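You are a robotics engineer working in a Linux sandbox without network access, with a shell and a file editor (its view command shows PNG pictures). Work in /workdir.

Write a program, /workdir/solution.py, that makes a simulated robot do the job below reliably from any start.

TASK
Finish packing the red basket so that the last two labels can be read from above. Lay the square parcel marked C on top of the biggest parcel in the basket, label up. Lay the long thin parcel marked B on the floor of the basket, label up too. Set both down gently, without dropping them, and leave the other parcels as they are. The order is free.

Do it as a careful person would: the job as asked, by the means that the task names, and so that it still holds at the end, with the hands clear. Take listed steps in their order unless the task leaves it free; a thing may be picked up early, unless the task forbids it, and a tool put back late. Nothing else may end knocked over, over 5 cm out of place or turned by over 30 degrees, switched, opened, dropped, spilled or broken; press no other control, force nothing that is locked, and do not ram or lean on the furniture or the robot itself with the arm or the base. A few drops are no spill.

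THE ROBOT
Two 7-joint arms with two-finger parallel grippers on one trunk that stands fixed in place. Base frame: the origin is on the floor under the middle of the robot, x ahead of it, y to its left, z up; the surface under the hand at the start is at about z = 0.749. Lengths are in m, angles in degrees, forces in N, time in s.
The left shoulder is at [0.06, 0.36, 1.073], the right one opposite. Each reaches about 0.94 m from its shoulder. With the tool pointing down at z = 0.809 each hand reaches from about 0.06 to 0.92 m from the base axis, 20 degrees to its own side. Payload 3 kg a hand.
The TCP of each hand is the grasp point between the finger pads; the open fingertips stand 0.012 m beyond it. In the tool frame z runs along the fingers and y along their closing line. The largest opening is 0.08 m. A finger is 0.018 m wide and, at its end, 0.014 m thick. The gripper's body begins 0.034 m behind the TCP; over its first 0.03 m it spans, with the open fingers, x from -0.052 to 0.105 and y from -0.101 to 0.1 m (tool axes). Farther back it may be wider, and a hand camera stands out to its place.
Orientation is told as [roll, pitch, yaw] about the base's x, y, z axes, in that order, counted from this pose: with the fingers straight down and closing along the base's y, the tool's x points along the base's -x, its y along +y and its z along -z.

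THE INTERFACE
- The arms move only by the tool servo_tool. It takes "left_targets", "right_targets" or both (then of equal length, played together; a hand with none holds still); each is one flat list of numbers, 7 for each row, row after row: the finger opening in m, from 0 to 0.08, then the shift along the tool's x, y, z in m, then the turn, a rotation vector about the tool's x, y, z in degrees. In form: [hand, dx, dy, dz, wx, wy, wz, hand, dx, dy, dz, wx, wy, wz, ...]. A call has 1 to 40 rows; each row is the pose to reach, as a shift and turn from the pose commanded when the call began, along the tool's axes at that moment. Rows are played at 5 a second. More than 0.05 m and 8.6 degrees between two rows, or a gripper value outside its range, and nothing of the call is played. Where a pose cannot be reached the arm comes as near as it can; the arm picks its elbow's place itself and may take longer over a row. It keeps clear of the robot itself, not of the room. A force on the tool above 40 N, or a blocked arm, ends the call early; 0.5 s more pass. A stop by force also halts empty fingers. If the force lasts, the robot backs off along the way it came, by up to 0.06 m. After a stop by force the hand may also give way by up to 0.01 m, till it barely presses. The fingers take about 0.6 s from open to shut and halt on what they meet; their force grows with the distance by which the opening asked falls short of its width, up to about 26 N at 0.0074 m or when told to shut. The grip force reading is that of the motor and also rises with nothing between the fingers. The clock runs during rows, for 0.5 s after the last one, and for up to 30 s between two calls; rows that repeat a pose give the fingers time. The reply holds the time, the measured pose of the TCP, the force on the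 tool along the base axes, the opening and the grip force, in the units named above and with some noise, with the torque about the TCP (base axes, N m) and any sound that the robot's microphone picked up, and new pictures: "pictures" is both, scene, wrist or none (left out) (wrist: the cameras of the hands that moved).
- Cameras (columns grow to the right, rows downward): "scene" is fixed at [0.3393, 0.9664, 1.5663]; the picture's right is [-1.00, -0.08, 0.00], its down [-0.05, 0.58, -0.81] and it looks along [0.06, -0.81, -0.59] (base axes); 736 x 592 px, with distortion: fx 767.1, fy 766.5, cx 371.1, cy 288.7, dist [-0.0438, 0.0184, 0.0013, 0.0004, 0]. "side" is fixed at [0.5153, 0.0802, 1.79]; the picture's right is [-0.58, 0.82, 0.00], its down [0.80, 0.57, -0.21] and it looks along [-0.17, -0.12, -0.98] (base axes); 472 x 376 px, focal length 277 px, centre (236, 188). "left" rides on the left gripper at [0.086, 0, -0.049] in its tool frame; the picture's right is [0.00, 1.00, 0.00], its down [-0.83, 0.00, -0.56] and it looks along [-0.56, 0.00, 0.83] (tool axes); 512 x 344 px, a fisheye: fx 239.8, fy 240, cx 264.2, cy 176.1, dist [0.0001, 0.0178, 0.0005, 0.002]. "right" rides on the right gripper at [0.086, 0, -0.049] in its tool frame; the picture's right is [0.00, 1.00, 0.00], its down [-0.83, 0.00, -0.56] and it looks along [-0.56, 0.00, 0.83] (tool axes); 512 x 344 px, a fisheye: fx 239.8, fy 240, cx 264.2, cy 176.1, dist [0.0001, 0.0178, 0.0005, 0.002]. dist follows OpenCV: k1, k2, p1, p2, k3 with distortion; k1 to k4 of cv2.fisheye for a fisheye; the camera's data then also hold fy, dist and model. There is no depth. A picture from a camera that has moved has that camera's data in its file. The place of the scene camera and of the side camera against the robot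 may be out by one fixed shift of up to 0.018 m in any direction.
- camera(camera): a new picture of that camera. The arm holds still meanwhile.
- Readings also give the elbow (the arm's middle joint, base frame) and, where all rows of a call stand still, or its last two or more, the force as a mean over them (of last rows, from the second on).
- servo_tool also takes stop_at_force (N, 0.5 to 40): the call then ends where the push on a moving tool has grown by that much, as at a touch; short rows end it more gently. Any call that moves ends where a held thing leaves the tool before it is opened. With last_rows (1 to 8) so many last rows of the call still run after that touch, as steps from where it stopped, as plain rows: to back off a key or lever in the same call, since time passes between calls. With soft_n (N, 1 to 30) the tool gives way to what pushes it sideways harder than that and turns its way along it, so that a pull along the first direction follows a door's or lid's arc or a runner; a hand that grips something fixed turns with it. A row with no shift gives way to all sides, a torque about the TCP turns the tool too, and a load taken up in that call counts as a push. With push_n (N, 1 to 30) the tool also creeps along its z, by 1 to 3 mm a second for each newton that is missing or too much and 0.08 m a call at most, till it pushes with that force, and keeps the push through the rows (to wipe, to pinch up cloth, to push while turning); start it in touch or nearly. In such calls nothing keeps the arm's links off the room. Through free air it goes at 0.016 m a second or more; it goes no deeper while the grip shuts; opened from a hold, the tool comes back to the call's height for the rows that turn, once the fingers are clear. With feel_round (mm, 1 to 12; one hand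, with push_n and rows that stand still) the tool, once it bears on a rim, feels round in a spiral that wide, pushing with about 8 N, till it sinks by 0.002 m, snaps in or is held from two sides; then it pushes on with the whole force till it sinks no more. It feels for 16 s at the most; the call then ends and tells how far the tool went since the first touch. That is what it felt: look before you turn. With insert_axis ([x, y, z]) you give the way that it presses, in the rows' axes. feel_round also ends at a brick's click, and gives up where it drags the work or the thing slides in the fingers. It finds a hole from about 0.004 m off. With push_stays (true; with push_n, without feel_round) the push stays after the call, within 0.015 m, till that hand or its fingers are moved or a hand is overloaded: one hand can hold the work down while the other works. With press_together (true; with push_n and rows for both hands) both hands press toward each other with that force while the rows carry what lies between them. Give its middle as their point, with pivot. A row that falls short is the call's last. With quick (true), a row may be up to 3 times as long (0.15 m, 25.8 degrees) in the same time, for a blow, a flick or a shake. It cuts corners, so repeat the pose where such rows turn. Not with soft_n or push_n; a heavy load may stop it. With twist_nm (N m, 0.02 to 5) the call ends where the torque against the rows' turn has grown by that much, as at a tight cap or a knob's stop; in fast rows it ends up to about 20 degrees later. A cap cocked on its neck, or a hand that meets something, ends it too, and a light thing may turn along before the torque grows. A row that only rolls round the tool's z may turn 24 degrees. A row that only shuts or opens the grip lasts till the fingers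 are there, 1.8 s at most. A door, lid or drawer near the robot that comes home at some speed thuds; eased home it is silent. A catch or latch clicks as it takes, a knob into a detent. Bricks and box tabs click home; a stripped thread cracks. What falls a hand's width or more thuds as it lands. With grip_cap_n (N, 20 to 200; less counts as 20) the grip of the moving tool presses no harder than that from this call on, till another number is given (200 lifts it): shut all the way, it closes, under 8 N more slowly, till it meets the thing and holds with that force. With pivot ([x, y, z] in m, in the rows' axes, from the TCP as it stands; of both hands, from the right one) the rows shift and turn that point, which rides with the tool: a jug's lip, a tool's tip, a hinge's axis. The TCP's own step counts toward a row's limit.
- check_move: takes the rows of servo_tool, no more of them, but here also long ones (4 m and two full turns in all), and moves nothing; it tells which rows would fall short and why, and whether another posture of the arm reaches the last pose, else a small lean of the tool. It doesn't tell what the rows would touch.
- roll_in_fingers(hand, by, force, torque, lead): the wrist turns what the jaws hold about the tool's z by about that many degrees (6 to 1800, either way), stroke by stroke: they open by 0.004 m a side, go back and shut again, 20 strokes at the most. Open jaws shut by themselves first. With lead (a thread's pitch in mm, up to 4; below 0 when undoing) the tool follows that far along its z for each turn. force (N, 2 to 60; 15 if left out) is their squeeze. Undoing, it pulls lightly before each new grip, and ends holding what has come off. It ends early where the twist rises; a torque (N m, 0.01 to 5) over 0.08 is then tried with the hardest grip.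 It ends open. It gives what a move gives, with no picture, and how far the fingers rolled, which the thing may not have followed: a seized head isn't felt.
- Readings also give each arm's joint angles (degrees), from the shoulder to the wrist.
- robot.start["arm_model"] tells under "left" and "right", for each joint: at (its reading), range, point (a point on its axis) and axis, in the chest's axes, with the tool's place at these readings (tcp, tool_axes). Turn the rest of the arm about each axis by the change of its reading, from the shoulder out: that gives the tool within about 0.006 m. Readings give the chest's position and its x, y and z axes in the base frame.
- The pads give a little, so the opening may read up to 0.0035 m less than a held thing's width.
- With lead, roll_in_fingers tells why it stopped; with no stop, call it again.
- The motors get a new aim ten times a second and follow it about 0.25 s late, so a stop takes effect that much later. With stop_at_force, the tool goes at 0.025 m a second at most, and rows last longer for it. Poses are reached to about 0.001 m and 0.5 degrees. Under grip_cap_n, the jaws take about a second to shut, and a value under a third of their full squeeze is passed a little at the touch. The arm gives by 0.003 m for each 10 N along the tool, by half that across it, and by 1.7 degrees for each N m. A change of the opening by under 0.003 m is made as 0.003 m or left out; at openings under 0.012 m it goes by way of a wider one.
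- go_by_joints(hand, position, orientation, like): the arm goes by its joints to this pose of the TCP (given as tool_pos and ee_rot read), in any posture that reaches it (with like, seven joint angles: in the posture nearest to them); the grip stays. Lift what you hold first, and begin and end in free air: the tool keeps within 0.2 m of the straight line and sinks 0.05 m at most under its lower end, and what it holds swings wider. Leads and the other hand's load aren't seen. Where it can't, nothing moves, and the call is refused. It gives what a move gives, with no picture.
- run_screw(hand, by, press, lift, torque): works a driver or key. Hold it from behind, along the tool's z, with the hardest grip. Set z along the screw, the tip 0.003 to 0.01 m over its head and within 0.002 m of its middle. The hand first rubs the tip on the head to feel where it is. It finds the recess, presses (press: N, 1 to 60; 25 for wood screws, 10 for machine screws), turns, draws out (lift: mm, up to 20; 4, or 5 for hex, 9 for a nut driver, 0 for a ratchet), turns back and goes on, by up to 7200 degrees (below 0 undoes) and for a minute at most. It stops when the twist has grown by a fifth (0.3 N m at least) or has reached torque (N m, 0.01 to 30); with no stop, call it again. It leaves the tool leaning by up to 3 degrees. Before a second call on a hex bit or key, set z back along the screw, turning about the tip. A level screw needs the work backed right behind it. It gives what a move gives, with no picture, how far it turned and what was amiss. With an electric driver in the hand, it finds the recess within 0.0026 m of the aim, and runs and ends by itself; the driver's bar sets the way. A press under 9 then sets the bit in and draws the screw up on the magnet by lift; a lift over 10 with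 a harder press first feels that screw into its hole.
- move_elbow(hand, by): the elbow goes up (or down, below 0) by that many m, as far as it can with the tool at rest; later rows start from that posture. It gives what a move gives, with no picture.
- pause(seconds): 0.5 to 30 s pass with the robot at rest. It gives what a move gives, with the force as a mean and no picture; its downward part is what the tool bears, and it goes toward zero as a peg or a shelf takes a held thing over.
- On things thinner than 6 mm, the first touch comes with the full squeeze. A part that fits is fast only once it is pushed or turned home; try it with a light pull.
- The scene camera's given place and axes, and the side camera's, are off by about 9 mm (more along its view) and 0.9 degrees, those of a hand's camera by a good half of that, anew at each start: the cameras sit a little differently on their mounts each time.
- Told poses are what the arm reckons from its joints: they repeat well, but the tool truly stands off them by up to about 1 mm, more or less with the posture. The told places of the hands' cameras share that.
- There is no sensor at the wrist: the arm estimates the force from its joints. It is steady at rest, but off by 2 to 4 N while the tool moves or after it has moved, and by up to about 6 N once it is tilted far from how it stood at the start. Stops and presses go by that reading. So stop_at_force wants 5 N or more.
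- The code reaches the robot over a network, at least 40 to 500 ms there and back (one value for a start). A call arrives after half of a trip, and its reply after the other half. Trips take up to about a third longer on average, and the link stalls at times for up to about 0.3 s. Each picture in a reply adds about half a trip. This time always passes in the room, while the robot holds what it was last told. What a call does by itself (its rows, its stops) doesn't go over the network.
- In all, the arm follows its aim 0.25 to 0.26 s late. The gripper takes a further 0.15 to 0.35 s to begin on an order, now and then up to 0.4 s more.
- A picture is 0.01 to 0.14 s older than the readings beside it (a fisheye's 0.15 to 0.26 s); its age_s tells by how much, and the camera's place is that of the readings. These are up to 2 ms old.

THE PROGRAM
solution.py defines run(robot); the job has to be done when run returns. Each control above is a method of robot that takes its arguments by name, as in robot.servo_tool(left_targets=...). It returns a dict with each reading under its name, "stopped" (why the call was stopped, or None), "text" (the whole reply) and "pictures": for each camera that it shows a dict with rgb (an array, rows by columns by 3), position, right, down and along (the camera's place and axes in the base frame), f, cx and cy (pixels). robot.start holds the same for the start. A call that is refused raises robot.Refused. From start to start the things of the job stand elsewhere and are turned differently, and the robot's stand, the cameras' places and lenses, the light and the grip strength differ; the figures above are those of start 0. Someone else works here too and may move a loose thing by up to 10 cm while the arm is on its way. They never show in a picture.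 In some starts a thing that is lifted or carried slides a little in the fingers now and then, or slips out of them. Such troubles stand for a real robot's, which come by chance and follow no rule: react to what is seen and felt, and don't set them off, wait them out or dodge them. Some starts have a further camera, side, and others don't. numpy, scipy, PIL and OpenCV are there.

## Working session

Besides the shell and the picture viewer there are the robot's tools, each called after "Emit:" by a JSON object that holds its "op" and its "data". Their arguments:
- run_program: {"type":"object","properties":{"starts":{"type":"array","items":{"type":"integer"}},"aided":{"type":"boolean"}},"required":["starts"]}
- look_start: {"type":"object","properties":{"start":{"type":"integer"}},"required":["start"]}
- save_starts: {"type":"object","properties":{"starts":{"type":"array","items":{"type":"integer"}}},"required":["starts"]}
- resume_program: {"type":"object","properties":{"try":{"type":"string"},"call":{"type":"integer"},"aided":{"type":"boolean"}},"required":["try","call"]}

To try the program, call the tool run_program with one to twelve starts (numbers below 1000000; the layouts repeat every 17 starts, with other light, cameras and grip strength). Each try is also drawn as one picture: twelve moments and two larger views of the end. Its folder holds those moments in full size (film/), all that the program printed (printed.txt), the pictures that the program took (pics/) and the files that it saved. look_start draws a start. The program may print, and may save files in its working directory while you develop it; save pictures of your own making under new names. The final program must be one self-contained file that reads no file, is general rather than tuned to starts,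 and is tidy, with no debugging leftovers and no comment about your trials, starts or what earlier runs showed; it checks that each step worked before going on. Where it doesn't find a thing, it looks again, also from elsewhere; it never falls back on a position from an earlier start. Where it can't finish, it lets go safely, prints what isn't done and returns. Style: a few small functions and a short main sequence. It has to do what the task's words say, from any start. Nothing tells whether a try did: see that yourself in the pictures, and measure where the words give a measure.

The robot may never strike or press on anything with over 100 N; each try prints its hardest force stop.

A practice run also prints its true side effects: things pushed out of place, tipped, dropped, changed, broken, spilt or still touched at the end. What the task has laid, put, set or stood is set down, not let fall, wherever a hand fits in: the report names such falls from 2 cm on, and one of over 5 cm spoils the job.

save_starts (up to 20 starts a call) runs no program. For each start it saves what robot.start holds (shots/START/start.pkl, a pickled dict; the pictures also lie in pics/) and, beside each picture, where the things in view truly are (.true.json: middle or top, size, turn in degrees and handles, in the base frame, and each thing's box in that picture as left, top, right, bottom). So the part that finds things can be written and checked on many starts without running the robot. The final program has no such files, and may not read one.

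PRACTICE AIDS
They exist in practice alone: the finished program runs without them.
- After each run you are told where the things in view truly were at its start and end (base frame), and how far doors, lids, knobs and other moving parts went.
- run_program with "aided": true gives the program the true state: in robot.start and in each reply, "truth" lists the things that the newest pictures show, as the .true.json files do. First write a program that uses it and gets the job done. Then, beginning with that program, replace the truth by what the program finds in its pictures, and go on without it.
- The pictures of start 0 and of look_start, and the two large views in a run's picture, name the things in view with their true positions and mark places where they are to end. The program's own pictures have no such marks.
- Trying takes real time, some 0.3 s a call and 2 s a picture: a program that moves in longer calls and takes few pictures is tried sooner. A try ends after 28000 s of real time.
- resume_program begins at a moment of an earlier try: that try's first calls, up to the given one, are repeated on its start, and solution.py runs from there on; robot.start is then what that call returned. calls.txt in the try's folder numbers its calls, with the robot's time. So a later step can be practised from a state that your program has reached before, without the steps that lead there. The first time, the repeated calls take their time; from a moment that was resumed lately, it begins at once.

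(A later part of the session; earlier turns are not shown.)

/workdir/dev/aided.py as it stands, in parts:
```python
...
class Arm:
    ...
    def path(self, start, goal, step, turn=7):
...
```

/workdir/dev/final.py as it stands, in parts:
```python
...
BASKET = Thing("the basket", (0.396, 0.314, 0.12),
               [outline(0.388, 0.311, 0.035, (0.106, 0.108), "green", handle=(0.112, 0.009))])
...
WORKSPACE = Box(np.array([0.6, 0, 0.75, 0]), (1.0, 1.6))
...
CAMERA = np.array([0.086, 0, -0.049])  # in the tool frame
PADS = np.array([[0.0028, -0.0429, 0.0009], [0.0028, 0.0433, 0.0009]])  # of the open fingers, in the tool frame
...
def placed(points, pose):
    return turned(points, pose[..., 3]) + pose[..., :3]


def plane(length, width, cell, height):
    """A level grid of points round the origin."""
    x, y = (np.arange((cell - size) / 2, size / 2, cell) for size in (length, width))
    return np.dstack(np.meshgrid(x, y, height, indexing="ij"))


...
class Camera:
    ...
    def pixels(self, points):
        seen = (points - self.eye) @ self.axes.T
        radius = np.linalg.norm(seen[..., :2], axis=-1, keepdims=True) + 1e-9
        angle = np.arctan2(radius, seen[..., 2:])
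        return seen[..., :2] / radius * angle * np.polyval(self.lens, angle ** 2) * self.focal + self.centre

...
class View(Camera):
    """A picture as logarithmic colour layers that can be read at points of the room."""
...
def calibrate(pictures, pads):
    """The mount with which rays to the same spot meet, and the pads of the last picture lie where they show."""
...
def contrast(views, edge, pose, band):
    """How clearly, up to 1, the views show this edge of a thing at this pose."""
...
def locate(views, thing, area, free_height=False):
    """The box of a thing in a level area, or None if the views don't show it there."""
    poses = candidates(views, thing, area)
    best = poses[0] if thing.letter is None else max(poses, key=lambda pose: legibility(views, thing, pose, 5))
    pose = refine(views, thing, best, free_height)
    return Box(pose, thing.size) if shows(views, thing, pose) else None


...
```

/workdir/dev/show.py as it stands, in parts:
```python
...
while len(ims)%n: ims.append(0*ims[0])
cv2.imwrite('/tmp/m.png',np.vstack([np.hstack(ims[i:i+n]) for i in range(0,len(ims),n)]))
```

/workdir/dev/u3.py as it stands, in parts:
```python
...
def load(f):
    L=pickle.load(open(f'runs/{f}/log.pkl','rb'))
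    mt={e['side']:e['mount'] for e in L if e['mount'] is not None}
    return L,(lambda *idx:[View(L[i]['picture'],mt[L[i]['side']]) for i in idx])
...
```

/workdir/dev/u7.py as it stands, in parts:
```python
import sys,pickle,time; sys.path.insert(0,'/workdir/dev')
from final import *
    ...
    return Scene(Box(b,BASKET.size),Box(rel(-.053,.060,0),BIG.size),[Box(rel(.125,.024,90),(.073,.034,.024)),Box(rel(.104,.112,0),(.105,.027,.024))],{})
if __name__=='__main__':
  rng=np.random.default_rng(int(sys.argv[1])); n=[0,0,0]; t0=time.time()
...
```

Emit:
{"op": "run_program", "data": {"starts": [5000,5001,5002,5003,5004,5005,5006,5007,5008,5009,5010,5011]}}

```text
start 5000: the program ran to its end; ended at 298 s after 99 calls; force stops 0; side effects: none; picture: runs/019_start5000/film.png
truly, at the start (base frame, m): square parcel middle [0.395, 0.279, 0.761], turned -70.0 degrees; big parcel middle [0.718, 0.141, 0.781], turned -93.0 degrees; thin stick parcel middle [0.386, -0.187, 0.757], turned -81.0 degrees; red basket top [0.656, 0.091, 0.749], turned -93.0 degrees; red basket middle [0.656, 0.091, 0.805], turned -93.0 degrees; tiny parcel middle [0.674, -0.036, 0.756], turned -3.0 degrees; short roll parcel middle [0.763, -0.018, 0.76], turned -93.0 degrees
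truly, at the end (base frame, m): square parcel middle [0.718, 0.142, 0.829], turned -3.0 degrees; big parcel middle [0.718, 0.141, 0.781], turned -93.0 degrees; thin stick parcel middle [0.636, 0.028, 0.761], turned -13.0 degrees; red basket top [0.656, 0.091, 0.749], turned -93.0 degrees

start 5001: the program ran to its end; ended at 329 s after 123 calls; force stops 0; side effects: none; picture: runs/019_start5001/film.png
truly, at the start (base frame, m): square parcel middle [0.359, 0.469, 0.756], turned -177.0 degrees; big parcel middle [0.711, 0.132, 0.776], turned -92.0 degrees; thin stick parcel middle [0.503, -0.157, 0.752], turned -141.0 degrees; red basket top [0.649, 0.081, 0.744], turned -92.0 degrees; tiny parcel middle [0.669, -0.045, 0.751], turned -3.0 degrees; red basket middle [0.649, 0.081, 0.8], turned -92.0 degrees; short roll parcel middle [0.758, -0.027, 0.755], turned -93.0 degrees
truly, at the end (base frame, m): square parcel middle [0.711, 0.133, 0.824], turned 177.0 degrees; big parcel middle [0.711, 0.132, 0.776], turned -92.0 degrees; thin stick parcel middle [0.628, 0.019, 0.756], turned -9.0 degrees; red basket top [0.649, 0.081, 0.744], turned -92.0 degrees

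start 5002: the program ran to its end; ended at 261 s after 99 calls; force stops 0; side effects: none; picture: runs/019_start5002/film.png
truly, at the start (base frame, m): square parcel middle [0.402, 0.299, 0.761], turned 27.0 degrees; big parcel middle [0.727, 0.172, 0.781], turned -94.0 degrees; thin stick parcel middle [0.363, -0.246, 0.757], turned -99.0 degrees; red basket top [0.664, 0.122, 0.749], turned -93.0 degrees; tiny parcel middle [0.681, -0.005, 0.756], turned -4.0 degrees; red basket middle [0.664, 0.122, 0.805], turned -93.0 degrees; short roll parcel middle [0.77, 0.011, 0.76], turned -94.0 degrees
truly, at the end (base frame, m): square parcel middle [0.726, 0.172, 0.829], turned -4.0 degrees; big parcel middle [0.727, 0.172, 0.781], turned -94.0 degrees; thin stick parcel middle [0.642, 0.059, 0.761], turned -14.0 degrees; red basket top [0.664, 0.122, 0.749], turned -93.0 degrees

start 5003: the program ran to its end; ended at 266 s after 99 calls; force stops 0; side effects: none; picture: runs/019_start5003/film.png
truly, at the start (base frame, m): square parcel middle [0.432, 0.032, 0.762], turned 132.0 degrees; big parcel middle [0.727, 0.041, 0.782], turned -98.0 degrees; thin stick parcel middle [0.334, -0.498, 0.758], turned -136.0 degrees; red basket top [0.66, -0.004, 0.75], turned -98.0 degrees; tiny parcel middle [0.667, -0.131, 0.757], turned -9.0 degrees; red basket middle [0.66, -0.004, 0.806], turned -98.0 degrees; short roll parcel middle [0.757, -0.122, 0.761], turned -99.0 degrees
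truly, at the end (base frame, m): square parcel middle [0.726, 0.041, 0.83], turned 172.0 degrees; big parcel middle [0.727, 0.041, 0.782], turned -98.0 degrees; thin stick parcel middle [0.636, -0.066, 0.762], turned -19.0 degrees; red basket top [0.66, -0.004, 0.75], turned -98.0 degrees

start 5004: the program ran to its end; ended at 316 s after 118 calls; force stops 0; side effects: none; picture: runs/019_start5004/film.png
truly, at the start (base frame, m): square parcel middle [0.369, 0.288, 0.768], turned 49.0 degrees; big parcel middle [0.79, 0.065, 0.788], turned -88.0 degrees; thin stick parcel middle [0.45, -0.451, 0.764], turned -163.0 degrees; red basket top [0.733, 0.008, 0.756], turned -87.0 degrees; red basket middle [0.733, 0.008, 0.812], turned -87.0 degrees; tiny parcel middle [0.763, -0.116, 0.763], turned 2.0 degrees
truly, at the end (base frame, m): square parcel middle [0.789, 0.066, 0.836], turned -177.0 degrees; big parcel middle [0.79, 0.065, 0.788], turned -88.0 degrees; thin stick parcel middle [0.717, -0.057, 0.768], turned -8.0 degrees; red basket top [0.733, 0.009, 0.756], turned -87.0 degrees
Looking again, as parcel B is no longer where it was seen.

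start 5005: the program ran to its end; ended at 327 s after 118 calls; force stops 0; side effects: none; picture: runs/019_start5005/film.png
truly, at the start (base frame, m): square parcel middle [0.483, 0.341, 0.758], turned 50.0 degrees; big parcel middle [0.778, 0.059, 0.778], turned -97.0 degrees; thin stick parcel middle [0.332, -0.037, 0.754], turned -106.0 degrees; red basket top [0.712, 0.013, 0.746], turned -97.0 degrees; tiny parcel middle [0.721, -0.114, 0.753], turned -8.0 degrees; red basket middle [0.712, 0.013, 0.802], turned -97.0 degrees; short roll parcel middle [0.811, -0.103, 0.757], turned -98.0 degrees
truly, at the end (base frame, m): square parcel middle [0.778, 0.06, 0.826], turned 173.0 degrees; big parcel middle [0.778, 0.059, 0.778], turned -97.0 degrees; thin stick parcel middle [0.685, -0.048, 0.758], turned 163.0 degrees; red basket top [0.712, 0.013, 0.746], turned -97.0 degrees
Looking again, as parcel B is no longer where it was seen.

start 5006: the program ran to its end; ended at 274 s after 99 calls; force stops 0; side effects: none; picture: runs/019_start5006/film.png
truly, at the start (base frame, m): square parcel middle [0.331, 0.158, 0.772], turned 42.0 degrees; big parcel middle [0.695, 0.148, 0.792], turned -95.0 degrees; thin stick parcel middle [0.461, -0.235, 0.768], turned -11.0 degrees; red basket top [0.631, 0.099, 0.76], turned -94.0 degrees; red basket middle [0.631, 0.099, 0.816], turned -94.0 degrees; tiny parcel middle [0.646, -0.028, 0.767], turned -5.0 degrees; short roll parcel middle [0.735, -0.013, 0.771], turned -95.0 degrees
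truly, at the end (base frame, m): square parcel middle [0.693, 0.149, 0.84], turned 176.0 degrees; big parcel middle [0.695, 0.148, 0.792], turned -95.0 degrees; thin stick parcel middle [0.607, 0.037, 0.772], turned 165.0 degrees; red basket top [0.631, 0.099, 0.76], turned -94.0 degrees

start 5007: the program ran to its end; ended at 383 s after 142 calls; force stops 0; side effects: none; picture: runs/019_start5007/film.png
truly, at the start (base frame, m): square parcel middle [0.393, -0.042, 0.776], turned -115.0 degrees; big parcel middle [0.715, 0.153, 0.796], turned -95.0 degrees; thin stick parcel middle [0.324, -0.422, 0.772], turned 63.0 degrees; red basket top [0.651, 0.104, 0.764], turned -94.0 degrees; red basket middle [0.651, 0.104, 0.82], turned -94.0 degrees; tiny parcel middle [0.666, -0.023, 0.771], turned -5.0 degrees; short roll parcel middle [0.756, -0.008, 0.775], turned -95.0 degrees
truly, at the end (base frame, m): square parcel middle [0.718, 0.153, 0.844], turned 175.0 degrees; big parcel middle [0.715, 0.153, 0.796], turned -95.0 degrees; thin stick parcel middle [0.64, 0.042, 0.776], turned 173.0 degrees; red basket top [0.651, 0.104, 0.764], turned -94.0 degrees
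Looking again, as parcel C is no longer where it was seen.

start 5008: the program ran to its end; ended at 280 s after 99 calls; force stops 0; side effects: none; picture: runs/019_start5008/film.png
truly, at the start (base frame, m): square parcel middle [0.275, 0.221, 0.769], turned -17.0 degrees; big parcel middle [0.712, 0.137, 0.789], turned -93.0 degrees; thin stick parcel middle [0.359, -0.368, 0.765], turned -19.0 degrees; red basket top [0.65, 0.086, 0.757], turned -92.0 degrees; tiny parcel middle [0.669, -0.04, 0.764], turned -3.0 degrees; red basket middle [0.65, 0.086, 0.813], turned -92.0 degrees; short roll parcel middle [0.758, -0.023, 0.768], turned -93.0 degrees
truly, at the end (base frame, m): square parcel middle [0.714, 0.137, 0.837], turned 177.0 degrees; big parcel middle [0.712, 0.137, 0.789], turned -93.0 degrees; thin stick parcel middle [0.629, 0.023, 0.769], turned 167.0 degrees; red basket top [0.65, 0.086, 0.757], turned -92.0 degrees
truly, parts that move: left drawer of the table slides from 0 (shut) to 310 (open) mm: 0 at the start, 0 to 0 on the way, 0 at the end

start 5009: the program ran to its end; ended at 322 s after 118 calls; force stops 0; side effects: none; picture: runs/019_start5009/film.png
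truly, at the start (base frame, m): square parcel middle [0.367, 0.187, 0.763], turned -55.0 degrees; big parcel middle [0.801, 0.041, 0.783], turned -85.0 degrees; thin stick parcel middle [0.422, -0.205, 0.759], turned 118.0 degrees; red basket top [0.747, -0.018, 0.751], turned -85.0 degrees; red basket middle [0.747, -0.018, 0.807], turned -85.0 degrees
truly, at the end (base frame, m): square parcel middle [0.803, 0.042, 0.831], turned -175.0 degrees; big parcel middle [0.801, 0.041, 0.783], turned -85.0 degrees; thin stick parcel middle [0.734, -0.084, 0.763], turned 175.0 degrees; red basket top [0.747, -0.018, 0.751], turned -85.0 degrees
truly, parts that move: left drawer of the table slides from 0 (shut) to 310 (open) mm: 0 at the start, 0 to 0 on the way, 0 at the end
Looking again, as parcel B is no longer where it was seen.

start 5010: the program ran to its end; ended at 416 s after 142 calls; force stops 0; side effects: none; picture: runs/019_start5010/film.png
truly, at the start (base frame, m): square parcel middle [0.307, 0.216, 0.765], turned 69.0 degrees; big parcel middle [0.747, 0.094, 0.785], turned -93.0 degrees; thin stick parcel middle [0.331, -0.271, 0.761], turned -96.0 degrees; red basket top [0.684, 0.044, 0.753], turned -93.0 degrees; red basket middle [0.684, 0.044, 0.809], turned -93.0 degrees; tiny parcel middle [0.702, -0.083, 0.76], turned -4.0 degrees
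truly, at the end (base frame, m): square parcel middle [0.748, 0.095, 0.833], turned -4.0 degrees; big parcel middle [0.747, 0.094, 0.785], turned -93.0 degrees; thin stick parcel middle [0.662, -0.018, 0.765], turned -14.0 degrees; red basket top [0.684, 0.044, 0.753], turned -93.0 degrees
Looking again, as parcel B is no longer where it was seen.

start 5011: the program ran to its end; ended at 355 s after 123 calls; force stops 0; side effects: none; picture: runs/019_start5011/film.png
truly, at the start (base frame, m): square parcel middle [0.339, 0.099, 0.762], turned -174.0 degrees; big parcel middle [0.723, 0.093, 0.782], turned -97.0 degrees; thin stick parcel middle [0.524, -0.194, 0.758], turned -16.0 degrees; red basket top [0.657, 0.047, 0.75], turned -96.0 degrees; red basket middle [0.657, 0.047, 0.806], turned -96.0 degrees; tiny parcel middle [0.667, -0.081, 0.757], turned -7.0 degrees; short roll parcel middle [0.757, -0.069, 0.761], turned -97.0 degrees
truly, at the end (base frame, m): square parcel middle [0.722, 0.094, 0.83], turned 173.0 degrees; big parcel middle [0.723, 0.093, 0.782], turned -97.0 degrees; thin stick parcel middle [0.632, -0.015, 0.762], turned 162.0 degrees; red basket top [0.657, 0.047, 0.75], turned -96.0 degrees
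```

Emit:
{"op": "run_program", "data": {"starts": [5012,5013,5014,5015,5016,73106,73111,73107,73112,73114,73115,73110]}}

```text
start 5012: the program ran to its end; ended at 263 s after 99 calls; force stops 0; side effects: none; picture: runs/020_start5012/film.png
truly, at the start (base frame, m): square parcel middle [0.381, 0.153, 0.772], turned -75.0 degrees; big parcel middle [0.74, 0.073, 0.792], turned -98.0 degrees; thin stick parcel middle [0.439, -0.213, 0.768], turned -91.0 degrees; red basket top [0.673, 0.028, 0.76], turned -98.0 degrees; tiny parcel middle [0.681, -0.099, 0.767], turned -8.0 degrees; red basket middle [0.673, 0.028, 0.816], turned -98.0 degrees; short roll parcel middle [0.771, -0.09, 0.771], turned -98.0 degrees
truly, at the end (base frame, m): square parcel middle [0.738, 0.075, 0.84], turned -8.0 degrees; big parcel middle [0.74, 0.073, 0.792], turned -98.0 degrees; thin stick parcel middle [0.645, -0.032, 0.772], turned 162.0 degrees; red basket top [0.673, 0.028, 0.76], turned -98.0 degrees

start 5013: the program ran to its end; ended at 292 s after 99 calls; force stops 0; side effects: none; picture: runs/020_start5013/film.png
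truly, at the start (base frame, m): square parcel middle [0.466, 0.136, 0.765], turned 12.0 degrees; big parcel middle [0.774, 0.117, 0.785], turned -97.0 degrees; thin stick parcel middle [0.308, -0.193, 0.761], turned -73.0 degrees; red basket top [0.708, 0.072, 0.753], turned -97.0 degrees; red basket middle [0.708, 0.072, 0.809], turned -97.0 degrees; tiny parcel middle [0.717, -0.056, 0.76], turned -8.0 degrees
truly, at the end (base frame, m): square parcel middle [0.774, 0.119, 0.833], turned -7.0 degrees; big parcel middle [0.774, 0.117, 0.785], turned -97.0 degrees; thin stick parcel middle [0.684, 0.008, 0.765], turned -19.0 degrees; red basket top [0.708, 0.072, 0.753], turned -97.0 degrees

start 5014: the program ran to its end; ended at 346 s after 123 calls; force stops 0; side effects: none; picture: runs/020_start5014/film.png
truly, at the start (base frame, m): square parcel middle [0.407, 0.284, 0.773], turned -112.0 degrees; big parcel middle [0.71, 0.204, 0.793], turned -89.0 degrees; thin stick parcel middle [0.489, -0.352, 0.769], turned 173.0 degrees; red basket top [0.651, 0.149, 0.761], turned -88.0 degrees; red basket middle [0.651, 0.149, 0.817], turned -88.0 degrees
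truly, at the end (base frame, m): square parcel middle [0.713, 0.205, 0.841], turned -179.0 degrees; big parcel middle [0.71, 0.204, 0.793], turned -89.0 degrees; thin stick parcel middle [0.635, 0.084, 0.773], turned -8.0 degrees; red basket top [0.651, 0.149, 0.761], turned -88.0 degrees
truly, parts that move: left drawer of the table slides from 0 (shut) to 310 (open) mm: 0 at the start, 0 to 0 on the way, 0 at the end; right drawer of the table slides from 0 (shut) to 310 (open) mm: 0 at the start, 0 to 0 on the way, 0 at the end

start 5015: the program ran to its end; ended at 269 s after 99 calls; force stops 0; side effects: none; picture: runs/020_start5015/film.png
truly, at the start (base frame, m): square parcel middle [0.303, 0.067, 0.765], turned -167.0 degrees; big parcel middle [0.748, 0.141, 0.785], turned -96.0 degrees; thin stick parcel middle [0.517, -0.316, 0.761], turned -100.0 degrees; red basket top [0.683, 0.093, 0.753], turned -95.0 degrees; red basket middle [0.683, 0.093, 0.809], turned -95.0 degrees; tiny parcel middle [0.696, -0.034, 0.76], turned -6.0 degrees; short roll parcel middle [0.785, -0.021, 0.764], turned -96.0 degrees
truly, at the end (base frame, m): square parcel middle [0.747, 0.142, 0.833], turned 174.0 degrees; big parcel middle [0.748, 0.141, 0.785], turned -96.0 degrees; thin stick parcel middle [0.659, 0.03, 0.765], turned -16.0 degrees; red basket top [0.683, 0.093, 0.753], turned -95.0 degrees
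truly, parts that move: left drawer of the table slides from 0 (shut) to 310 (open) mm: 0 at the start, 0 to 0 on the way, 0 at the end

start 5016: the program ran to its end; ended at 269 s after 99 calls; force stops 0; side effects: none; picture: runs/020_start5016/film.png
truly, at the start (base frame, m): square parcel middle [0.405, 0.294, 0.773], turned 7.0 degrees; big parcel middle [0.75, 0.156, 0.793], turned -89.0 degrees; thin stick parcel middle [0.622, -0.231, 0.769], turned -22.0 degrees; red basket top [0.691, 0.102, 0.761], turned -89.0 degrees; tiny parcel middle [0.717, -0.023, 0.768], turned 0.0 degrees; red basket middle [0.691, 0.102, 0.817], turned -89.0 degrees
truly, at the end (base frame, m): square parcel middle [0.751, 0.157, 0.841], turned 1.0 degrees; big parcel middle [0.75, 0.156, 0.793], turned -89.0 degrees; thin stick parcel middle [0.674, 0.038, 0.773], turned 170.0 degrees; red basket top [0.691, 0.102, 0.761], turned -89.0 degrees

start 73106: the program ran to its end; ended at 337 s after 118 calls; force stops 0; side effects: none; picture: runs/020_start73106/film.png
truly, at the start (base frame, m): square parcel middle [0.363, 0.388, 0.765], turned 49.0 degrees; big parcel middle [0.783, 0.164, 0.785], turned -88.0 degrees; thin stick parcel middle [0.443, -0.351, 0.761], turned -163.0 degrees; red basket top [0.726, 0.108, 0.753], turned -87.0 degrees; tiny parcel middle [0.756, -0.016, 0.76], turned 2.0 degrees; red basket middle [0.726, 0.108, 0.809], turned -87.0 degrees; short roll parcel middle [0.843, 0.009, 0.764], turned -88.0 degrees
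truly, at the end (base frame, m): square parcel middle [0.783, 0.166, 0.833], turned -178.0 degrees; big parcel middle [0.783, 0.164, 0.785], turned -88.0 degrees; thin stick parcel middle [0.711, 0.043, 0.765], turned -8.0 degrees; red basket top [0.726, 0.108, 0.753], turned -87.0 degrees
Looking again, as parcel B is no longer where it was seen.

start 73111: the program ran to its end; ended at 299 s after 99 calls; force stops 0; side effects: none; picture: runs/020_start73111/film.png
truly, at the start (base frame, m): square parcel middle [0.323, 0.132, 0.769], turned -55.0 degrees; big parcel middle [0.757, -0.015, 0.789], turned -85.0 degrees; thin stick parcel middle [0.378, -0.261, 0.765], turned 118.0 degrees; red basket top [0.703, -0.073, 0.757], turned -84.0 degrees; tiny parcel middle [0.739, -0.196, 0.764], turned 5.0 degrees; red basket middle [0.703, -0.073, 0.813], turned -84.0 degrees; short roll parcel middle [0.825, -0.166, 0.768], turned -85.0 degrees
truly, at the end (base frame, m): square parcel middle [0.748, -0.01, 0.837], turned 5.0 degrees; big parcel middle [0.757, -0.015, 0.789], turned -85.0 degrees; thin stick parcel middle [0.691, -0.14, 0.769], turned 175.0 degrees; red basket top [0.703, -0.073, 0.757], turned -84.0 degrees

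start 73107: the program ran to its end; ended at 281 s after 99 calls; force stops 0; side effects: none; picture: runs/020_start73107/film.png
truly, at the start (base frame, m): square parcel middle [0.483, 0.341, 0.763], turned 50.0 degrees; big parcel middle [0.778, 0.059, 0.783], turned -97.0 degrees; thin stick parcel middle [0.332, -0.037, 0.759], turned -105.0 degrees; red basket top [0.712, 0.013, 0.751], turned -97.0 degrees; red basket middle [0.712, 0.013, 0.807], turned -97.0 degrees; tiny parcel middle [0.721, -0.114, 0.758], turned -7.0 degrees; short roll parcel middle [0.811, -0.103, 0.762], turned -97.0 degrees
truly, at the end (base frame, m): square parcel middle [0.779, 0.061, 0.831], turned 174.0 degrees; big parcel middle [0.778, 0.059, 0.783], turned -97.0 degrees; thin stick parcel middle [0.687, -0.049, 0.763], turned -18.0 degrees; red basket top [0.712, 0.013, 0.751], turned -97.0 degrees
truly, parts that move: left drawer of the table slides from 0 (shut) to 310 (open) mm: 0 at the start, 0 to 0 on the way, 0 at the end; right drawer of the table slides from 0 (shut) to 310 (open) mm: 0 at the start, 0 to 0 on the way, 0 at the end

start 73112: the program ran to its end; ended at 272 s after 99 calls; force stops 0; side effects: none; picture: runs/020_start73112/film.png
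truly, at the start (base frame, m): square parcel middle [0.307, 0.216, 0.772], turned 69.0 degrees; big parcel middle [0.747, 0.094, 0.792], turned -93.0 degrees; thin stick parcel middle [0.331, -0.271, 0.768], turned -96.0 degrees; red basket top [0.684, 0.044, 0.76], turned -93.0 degrees; tiny parcel middle [0.702, -0.083, 0.767], turned -4.0 degrees
truly, at the end (base frame, m): square parcel middle [0.748, 0.095, 0.84], turned -3.0 degrees; big parcel middle [0.747, 0.094, 0.792], turned -93.0 degrees; thin stick parcel middle [0.674, -0.022, 0.772], turned -11.0 degrees; red basket top [0.684, 0.044, 0.76], turned -93.0 degrees

start 73114: the program ran to its end; ended at 322 s after 118 calls; force stops 0; side effects: none; picture: runs/020_start73114/film.png
truly, at the start (base frame, m): square parcel middle [0.381, 0.153, 0.769], turned -75.0 degrees; big parcel middle [0.74, 0.073, 0.789], turned -98.0 degrees; thin stick parcel middle [0.439, -0.213, 0.765], turned -91.0 degrees; red basket top [0.673, 0.028, 0.757], turned -98.0 degrees; tiny parcel middle [0.681, -0.099, 0.764], turned -8.0 degrees; short roll parcel middle [0.771, -0.09, 0.768], turned -98.0 degrees; red basket middle [0.673, 0.028, 0.813], turned -98.0 degrees
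truly, at the end (base frame, m): square parcel middle [0.739, 0.073, 0.837], turned -8.0 degrees; big parcel middle [0.74, 0.073, 0.789], turned -98.0 degrees; thin stick parcel middle [0.648, -0.033, 0.769], turned -18.0 degrees; red basket top [0.673, 0.028, 0.757], turned -98.0 degrees
Looking again, as parcel B is no longer where it was seen.

start 73115: the program ran to its end; ended at 340 s after 118 calls; force stops 0; side effects: none; picture: runs/020_start73115/film.png
truly, at the start (base frame, m): square parcel middle [0.466, 0.136, 0.772], turned 12.0 degrees; big parcel middle [0.774, 0.117, 0.792], turned -97.0 degrees; thin stick parcel middle [0.308, -0.193, 0.768], turned -73.0 degrees; red basket top [0.708, 0.072, 0.76], turned -97.0 degrees; tiny parcel middle [0.717, -0.056, 0.767], turned -8.0 degrees; short roll parcel middle [0.807, -0.045, 0.771], turned -98.0 degrees; red basket middle [0.708, 0.072, 0.816], turned -97.0 degrees
truly, at the end (base frame, m): square parcel middle [0.774, 0.118, 0.84], turned -7.0 degrees; big parcel middle [0.774, 0.117, 0.792], turned -97.0 degrees; thin stick parcel middle [0.683, 0.01, 0.772], turned -18.0 degrees; red basket top [0.708, 0.072, 0.76], turned -97.0 degrees
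Looking again, as parcel B is no longer where it was seen.

start 73110: the program ran to its end; ended at 347 s after 123 calls; force stops 0; side effects: none; picture: runs/020_start73110/film.png
truly, at the start (base frame, m): square parcel middle [0.275, 0.22, 0.769], turned -17.0 degrees; big parcel middle [0.712, 0.137, 0.789], turned -93.0 degrees; thin stick parcel middle [0.359, -0.368, 0.765], turned -19.0 degrees; red basket top [0.65, 0.086, 0.757], turned -93.0 degrees; tiny parcel middle [0.669, -0.04, 0.764], turned -3.0 degrees; red basket middle [0.65, 0.086, 0.813], turned -93.0 degrees; short roll parcel middle [0.758, -0.023, 0.768], turned -93.0 degrees
truly, at the end (base frame, m): square parcel middle [0.712, 0.137, 0.837], turned 178.0 degrees; big parcel middle [0.712, 0.137, 0.789], turned -93.0 degrees; thin stick parcel middle [0.63, 0.022, 0.769], turned 167.0 degrees; red basket top [0.65, 0.086, 0.757], turned -93.0 degrees
Looking again, as parcel B was not squarely between the fingers.
```

Emit:
{"op": "run_program", "data": {"starts": [481207,93311,650482,777013,312950,18866,904127,240519,566031,128744,835290,419963]}}

```text
start 481207: the program ran to its end; ended at 309 s after 118 calls; force stops 0; side effects: none; picture: runs/021_start481207/film.png
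truly, at the start (base frame, m): square parcel middle [0.432, 0.032, 0.775], turned 132.0 degrees; big parcel middle [0.727, 0.041, 0.795], turned -98.0 degrees; thin stick parcel middle [0.334, -0.498, 0.771], turned -136.0 degrees; red basket top [0.66, -0.004, 0.763], turned -98.0 degrees; red basket middle [0.66, -0.004, 0.819], turned -98.0 degrees; tiny parcel middle [0.667, -0.131, 0.77], turned -9.0 degrees
truly, at the end (base frame, m): square parcel middle [0.727, 0.044, 0.843], turned 172.0 degrees; big parcel middle [0.727, 0.041, 0.795], turned -98.0 degrees; thin stick parcel middle [0.632, -0.064, 0.775], turned -19.0 degrees; red basket top [0.66, -0.004, 0.763], turned -98.0 degrees
Looking again, as parcel B is no longer where it was seen.

start 93311: the program ran to its end; ended at 327 s after 119 calls; force stops 0; side effects: none; picture: runs/021_start93311/film.png
truly, at the start (base frame, m): square parcel middle [0.466, 0.136, 0.768], turned 12.0 degrees; big parcel middle [0.774, 0.117, 0.788], turned -97.0 degrees; thin stick parcel middle [0.308, -0.193, 0.764], turned -73.0 degrees; red basket top [0.708, 0.072, 0.756], turned -97.0 degrees; red basket middle [0.708, 0.072, 0.812], turned -97.0 degrees; tiny parcel middle [0.717, -0.056, 0.763], turned -8.0 degrees
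truly, at the end (base frame, m): square parcel middle [0.774, 0.119, 0.836], turned -7.0 degrees; big parcel middle [0.774, 0.117, 0.788], turned -97.0 degrees; thin stick parcel middle [0.681, 0.01, 0.768], turned -18.0 degrees; red basket top [0.708, 0.072, 0.756], turned -97.0 degrees
Looking again, as parcel B is no longer where it was seen.

start 650482: the program ran to its end; ended at 509 s after 180 calls; force stops 0; side effects: none; picture: runs/021_start650482/film.png
truly, at the start (base frame, m): square parcel middle [0.323, 0.132, 0.769], turned -55.0 degrees; big parcel middle [0.757, -0.015, 0.789], turned -85.0 degrees; thin stick parcel middle [0.378, -0.261, 0.765], turned 118.0 degrees; red basket top [0.703, -0.073, 0.757], turned -84.0 degrees; red basket middle [0.703, -0.073, 0.813], turned -84.0 degrees; tiny parcel middle [0.739, -0.196, 0.764], turned 5.0 degrees
truly, at the end (base frame, m): square parcel middle [0.759, -0.014, 0.837], turned -174.0 degrees; big parcel middle [0.757, -0.015, 0.789], turned -85.0 degrees; thin stick parcel middle [0.689, -0.139, 0.769], turned 175.0 degrees; red basket top [0.703, -0.073, 0.757], turned -84.0 degrees
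Looking again, as parcel B is no longer where it was seen.
Looking again, as the basket has moved.
Looking again, as the basket has moved.

start 777013: the program ran to its end; ended at 281 s after 99 calls; force stops 0; side effects: none; picture: runs/021_start777013/film.png
truly, at the start (base frame, m): square parcel middle [0.367, 0.187, 0.765], turned -55.0 degrees; big parcel middle [0.801, 0.041, 0.785], turned -85.0 degrees; thin stick parcel middle [0.422, -0.205, 0.761], turned 118.0 degrees; red basket top [0.747, -0.018, 0.753], turned -84.0 degrees; red basket middle [0.747, -0.018, 0.809], turned -84.0 degrees; tiny parcel middle [0.783, -0.14, 0.76], turned 5.0 degrees
truly, at the end (base frame, m): square parcel middle [0.802, 0.041, 0.833], turned -175.0 degrees; big parcel middle [0.801, 0.041, 0.785], turned -85.0 degrees; thin stick parcel middle [0.735, -0.084, 0.765], turned 175.0 degrees; red basket top [0.747, -0.018, 0.753], turned -84.0 degrees
truly, parts that move: left drawer of the table slides from 0 (shut) to 310 (open) mm: 0 at the start, 0 to 0 on the way, 0 at the end

start 312950: the program ran to its end; ended at 285 s after 100 calls; force stops 0; side effects: none; picture: runs/021_start312950/film.png
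truly, at the start (base frame, m): square parcel middle [0.381, 0.153, 0.765], turned -75.0 degrees; big parcel middle [0.74, 0.073, 0.785], turned -98.0 degrees; thin stick parcel middle [0.439, -0.213, 0.761], turned -91.0 degrees; red basket top [0.673, 0.028, 0.753], turned -98.0 degrees; tiny parcel middle [0.681, -0.099, 0.76], turned -8.0 degrees; red basket middle [0.673, 0.028, 0.809], turned -98.0 degrees; short roll parcel middle [0.771, -0.09, 0.764], turned -98.0 degrees
truly, at the end (base frame, m): square parcel middle [0.739, 0.073, 0.833], turned -8.0 degrees; big parcel middle [0.74, 0.073, 0.785], turned -98.0 degrees; thin stick parcel middle [0.646, -0.034, 0.765], turned 162.0 degrees; red basket top [0.673, 0.028, 0.753], turned -98.0 degrees

start 18866: the program ran to its end; ended at 366 s after 123 calls; force stops 0; side effects: none; picture: runs/021_start18866/film.png
truly, at the start (base frame, m): square parcel middle [0.339, 0.099, 0.772], turned -174.0 degrees; big parcel middle [0.723, 0.093, 0.792], turned -97.0 degrees; thin stick parcel middle [0.524, -0.194, 0.768], turned -16.0 degrees; red basket top [0.657, 0.047, 0.76], turned -96.0 degrees; red basket middle [0.657, 0.047, 0.816], turned -96.0 degrees; tiny parcel middle [0.667, -0.081, 0.767], turned -7.0 degrees; short roll parcel middle [0.757, -0.069, 0.771], turned -97.0 degrees
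truly, at the end (base frame, m): square parcel middle [0.722, 0.093, 0.84], turned 173.0 degrees; big parcel middle [0.723, 0.093, 0.792], turned -97.0 degrees; thin stick parcel middle [0.631, -0.015, 0.772], turned 163.0 degrees; red basket top [0.657, 0.047, 0.76], turned -96.0 degrees

start 904127: the program ran to its end; ended at 340 s after 123 calls; force stops 0; side effects: none; picture: runs/021_start904127/film.png
truly, at the start (base frame, m): square parcel middle [0.407, 0.284, 0.768], turned -112.0 degrees; big parcel middle [0.71, 0.204, 0.788], turned -89.0 degrees; thin stick parcel middle [0.489, -0.352, 0.764], turned 173.0 degrees; red basket top [0.651, 0.149, 0.756], turned -88.0 degrees; red basket middle [0.651, 0.149, 0.812], turned -88.0 degrees; tiny parcel middle [0.68, 0.024, 0.763], turned 1.0 degrees; short roll parcel middle [0.767, 0.048, 0.767], turned -89.0 degrees
truly, at the end (base frame, m): square parcel middle [0.709, 0.206, 0.836], turned 2.0 degrees; big parcel middle [0.71, 0.204, 0.788], turned -89.0 degrees; thin stick parcel middle [0.636, 0.084, 0.768], turned -9.0 degrees; red basket top [0.651, 0.149, 0.756], turned -88.0 degrees
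truly, parts that move: left drawer of the table slides from 0 (shut) to 310 (open) mm: 0 at the start, 0 to 0 on the way, 0 at the end; right drawer of the table slides from 0 (shut) to 310 (open) mm: 0 at the start, 0 to 0 on the way, 0 at the end

start 240519: the program ran to its end; ended at 319 s after 118 calls; force stops 0; side effects: none; picture: runs/021_start240519/film.png
truly, at the start (base frame, m): square parcel middle [0.359, 0.469, 0.768], turned -177.0 degrees; big parcel middle [0.711, 0.132, 0.788], turned -92.0 degrees; thin stick parcel middle [0.503, -0.157, 0.764], turned -141.0 degrees; red basket top [0.649, 0.081, 0.756], turned -92.0 degrees; tiny parcel middle [0.669, -0.045, 0.763], turned -3.0 degrees; short roll parcel middle [0.758, -0.027, 0.767], turned -93.0 degrees; red basket middle [0.649, 0.081, 0.812], turned -92.0 degrees
truly, at the end (base frame, m): square parcel middle [0.712, 0.132, 0.836], turned -3.0 degrees; big parcel middle [0.711, 0.132, 0.788], turned -92.0 degrees; thin stick parcel middle [0.627, 0.018, 0.768], turned 168.0 degrees; red basket top [0.649, 0.081, 0.756], turned -92.0 degrees
Looking again, as parcel B is no longer where it was seen.

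start 566031: the program ran to its end; ended at 396 s after 142 calls; force stops 0; side effects: none; picture: runs/021_start566031/film.png
truly, at the start (base frame, m): square parcel middle [0.407, 0.284, 0.762], turned -112.0 degrees; big parcel middle [0.71, 0.204, 0.782], turned -89.0 degrees; thin stick parcel middle [0.489, -0.352, 0.758], turned 173.0 degrees; red basket top [0.651, 0.149, 0.75], turned -88.0 degrees; tiny parcel middle [0.68, 0.024, 0.757], turned 1.0 degrees; red basket middle [0.651, 0.149, 0.806], turned -88.0 degrees; short roll parcel middle [0.767, 0.048, 0.761], turned -89.0 degrees
truly, at the end (base frame, m): square parcel middle [0.708, 0.205, 0.83], turned 2.0 degrees; big parcel middle [0.71, 0.204, 0.782], turned -89.0 degrees; thin stick parcel middle [0.633, 0.085, 0.762], turned -9.0 degrees; red basket top [0.651, 0.149, 0.75], turned -88.0 degrees
Looking again, as parcel B is no longer where it was seen.

start 128744: the program ran to its end; ended at 406 s after 142 calls; force stops 0; side effects: none; picture: runs/021_start128744/film.png
truly, at the start (base frame, m): square parcel middle [0.359, 0.469, 0.77], turned -177.0 degrees; big parcel middle [0.711, 0.132, 0.79], turned -92.0 degrees; thin stick parcel middle [0.503, -0.157, 0.766], turned -141.0 degrees; red basket top [0.649, 0.081, 0.758], turned -92.0 degrees; tiny parcel middle [0.669, -0.045, 0.765], turned -3.0 degrees; red basket middle [0.649, 0.081, 0.814], turned -92.0 degrees; short roll parcel middle [0.758, -0.027, 0.769], turned -93.0 degrees
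truly, at the end (base frame, m): square parcel middle [0.711, 0.133, 0.838], turned 177.0 degrees; big parcel middle [0.711, 0.132, 0.79], turned -92.0 degrees; thin stick parcel middle [0.629, 0.017, 0.77], turned -13.0 degrees; red basket top [0.649, 0.081, 0.758], turned -92.0 degrees
Looking again, as parcel B is no longer where it was seen.

start 835290: the program ran to its end; ended at 271 s after 99 calls; force stops 0; side effects: none; picture: runs/021_start835290/film.png
truly, at the start (base frame, m): square parcel middle [0.307, 0.216, 0.775], turned 69.0 degrees; big parcel middle [0.747, 0.094, 0.795], turned -93.0 degrees; thin stick parcel middle [0.331, -0.271, 0.771], turned -96.0 degrees; red basket top [0.684, 0.044, 0.763], turned -93.0 degrees; tiny parcel middle [0.702, -0.083, 0.77], turned -4.0 degrees; red basket middle [0.684, 0.044, 0.819], turned -93.0 degrees
truly, at the end (base frame, m): square parcel middle [0.749, 0.094, 0.843], turned -3.0 degrees; big parcel middle [0.747, 0.094, 0.795], turned -93.0 degrees; thin stick parcel middle [0.675, -0.022, 0.775], turned -11.0 degrees; red basket top [0.684, 0.044, 0.763], turned -93.0 degrees

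start 419963: the program ran to its end; ended at 314 s after 118 calls; force stops 0; side effects: none; picture: runs/021_start419963/film.png
truly, at the start (base frame, m): square parcel middle [0.307, 0.216, 0.774], turned 69.0 degrees; big parcel middle [0.747, 0.094, 0.794], turned -93.0 degrees; thin stick parcel middle [0.331, -0.271, 0.77], turned -96.0 degrees; red basket top [0.684, 0.044, 0.762], turned -93.0 degrees; red basket middle [0.684, 0.044, 0.818], turned -93.0 degrees; tiny parcel middle [0.702, -0.083, 0.769], turned -4.0 degrees
truly, at the end (base frame, m): square parcel middle [0.749, 0.094, 0.842], turned -3.0 degrees; big parcel middle [0.747, 0.094, 0.794], turned -93.0 degrees; thin stick parcel middle [0.663, -0.019, 0.774], turned -14.0 degrees; red basket top [0.684, 0.044, 0.762], turned -93.0 degrees
Looking again, as parcel B is no longer where it was seen.
```

```bash
cd /workdir; ls runs/021_start650482/pics | head -8; ls runs/021_start650482/pics | wc -l; cat runs/021_start650482/pics/$(ls runs/021_start650482/pics | grep json | sed -n 10p); echo; python - <<'E'
import json,glob
for r in ('021_start650482','020_start73110'):
    print(r)
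    for f in sorted(glob.glob(f'/workdir/runs/{r}/pics/*.json')):
        d=json.load(open(f)); 
        if d['position'][2]<1.02: print(f.split('/')[-1],[round(x,3) for x in d['position']])
E
```

```text
000_left.json
000_left.png
000_right.json
000_right.png
000_scene.json
000_scene.png
000_side.json
000_side.png
120
{"position": [0.5607, 0.3751, 1.0935], "right": [1.0, -0.0, 0.0023], "down": [-0.001, -0.914, 0.4057], "along": [0.0021, -0.4057, -0.914], "f": 239.8, "cx": 264.2, "cy": 176.1, "fy": 240.0, "dist": [0.0001, 0.0178, 0.0005, 0.002], "model": "fisheye", "age_s": 0.183}
021_start650482
059_right.json [0.403, -0.31, 0.911]
061_right.json [0.402, -0.309, 0.876]
082_right.json [0.432, -0.397, 0.911]
085_right.json [0.432, -0.396, 0.876]
093_right.json [0.742, -0.144, 0.991]
119_left.json [0.276, 0.2, 0.912]
121_left.json [0.274, 0.2, 0.876]
128_left.json [0.664, -0.018, 0.991]
155_left.json [0.276, 0.201, 0.912]
157_left.json [0.274, 0.2, 0.877]
164_left.json [0.664, -0.018, 0.99]
190_left.json [0.281, 0.191, 0.926]
192_left.json [0.28, 0.192, 0.891]
199_left.json [0.835, -0.006, 1.006]
020_start73110
060_right.json [0.31, -0.35, 0.912]
062_right.json [0.31, -0.35, 0.877]
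090_right.json [0.305, -0.281, 0.926]
093_right.json [0.305, -0.281, 0.891]
101_right.json [0.67, 0.011, 1.008]
127_left.json [0.215, 0.24, 0.938]
129_left.json [0.215, 0.24, 0.902]
136_left.json [0.777, 0.136, 1.016]
```

```bash
cd /workdir; cat > dev/u11.py <<'E'
import sys,glob,json; sys.path.insert(0,'/workdir/dev')
from final import *
from PIL import Image
np.set_printoptions(precision=3,suppress=True,linewidth=200)
def pics(r):
    P={}
    for f in sorted(glob.glob(f'/workdir/runs/{r}/pics/*.json')):
        n=f.split('/')[-1][:-5]
        if n[:3]=='000' or n[4:] not in('left','right'): continue
        d={k:np.array(v) if isinstance(v,list) else v for k,v in json.load(open(f)).items()}; d['rgb']=np.array(Image.open(f[:-4]+'png').convert('RGB')); P[n]=d
    return P
def mounts(P):
    M={}
    for s in('left','right'):
        ps=[p for n,p in P.items() if n.endswith(s)][:8]; p=ps[-1]
        told=np.array([p['right'],p['down'],p['along']]); A=told.T@np.array([[0,1,0],[-.829,0,-.559],[-.559,0,.829]])
        M[s]=calibrate(ps,p['position']+(PADS-CAMERA)@A.T)
    return M
if __name__=='__main__':
    P=pics('021_start650482'); M=mounts(P); print(list(P)[18:],M)
    V=lambda *ns:[View(P[n],M[n[4:]]) for n in ns]
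    ks=list(P); b=locate(V(ks[16],ks[17]),BASKET,WORKSPACE,True); print(b)
    ims=[]
    for n in('128_left','164_left','199_left'):
        pair=n,ks[ks.index(n)+1]; v=V(*pair); sh=plane(.21,.21,.01,0).reshape(-1,3)
        c=np.array([contrast(v,BASKET.edges[0],b.pose+(*s,0),.006) for s in sh]); o=np.argsort(-c)[:4]; print(n,c[220],c[o],sh[o].tolist())
        row=[]
        for k,w in zip(pair,v):
            im=P[k]['rgb'][...,::-1].copy()
            for s,col in(((0,0,0),(0,255,0)),(sh[o[0]],(255,255,0))):
                for px in w.pixels(placed(BASKET.edges[0].points+(0,0,.107),b.pose+(*s,0))): cv2.circle(im,tuple(int(x) for x in px),1,col,-1)
            row.append(im)
        ims.append(np.hstack(row))
    Q=pics('020_start73110'); ims[1]=np.hstack([Q[k]['rgb'][...,::-1] for k in('062_right','093_right')])
    cv2.imwrite('/tmp/m.png',np.vstack(ims))
E
python dev/u11.py
```

```text
['059_right', '061_right', '068_left', '069_right', '072_left', '076_right', '082_right', '085_right', '092_left', '093_right', '105_left', '106_right', '109_left', '112_right', '119_left', '121_left', '128_left', '129_right', '142_left', '143_right', '145_left', '149_right', '155_left', '157_left', '164_left', '165_right', '177_left', '178_right', '181_left', '184_right', '190_left', '192_left', '199_left', '200_right', '210_left', '211_right', '213_left', '216_right'] {'left': array([ 0.004,  0.001,  0.011,  0.004, -0.003, -0.001]), 'right': array([-0.005,  0.009, -0.002,  0.001,  0.001,  0.002])}
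Box(pose=array([  0.703,  -0.075,   0.753, -84.473]), size=(0.396, 0.314, 0.12))
128_left 0.2552657472658956 [0.264 0.259 0.255 0.252] [[-0.04000000000000002, -0.010000000000000037, 0.0], [-0.010000000000000037, -4.163336342344337e-17, 0.0], [-4.163336342344337e-17, -4.163336342344337e-17, 0.0], [-0.04000000000000002, -4.163336342344337e-17, 0.0]]
164_left 0.2525752799136902 [0.266 0.262 0.259 0.253] [[-0.04000000000000002, -0.010000000000000037, 0.0], [-0.010000000000000037, -4.163336342344337e-17, 0.0], [-0.04000000000000002, -4.163336342344337e-17, 0.0], [-4.163336342344337e-17, -4.163336342344337e-17, 0.0]]
199_left 0.45989134100746176 [0.46  0.345 0.338 0.252] [[-4.163336342344337e-17, -4.163336342344337e-17, 0.0], [-4.163336342344337e-17, 0.009999999999999953, 0.0], [-4.163336342344337e-17, -0.010000000000000037, 0.0], [-0.02000000000000003, -4.163336342344337e-17, 0.0]]
```

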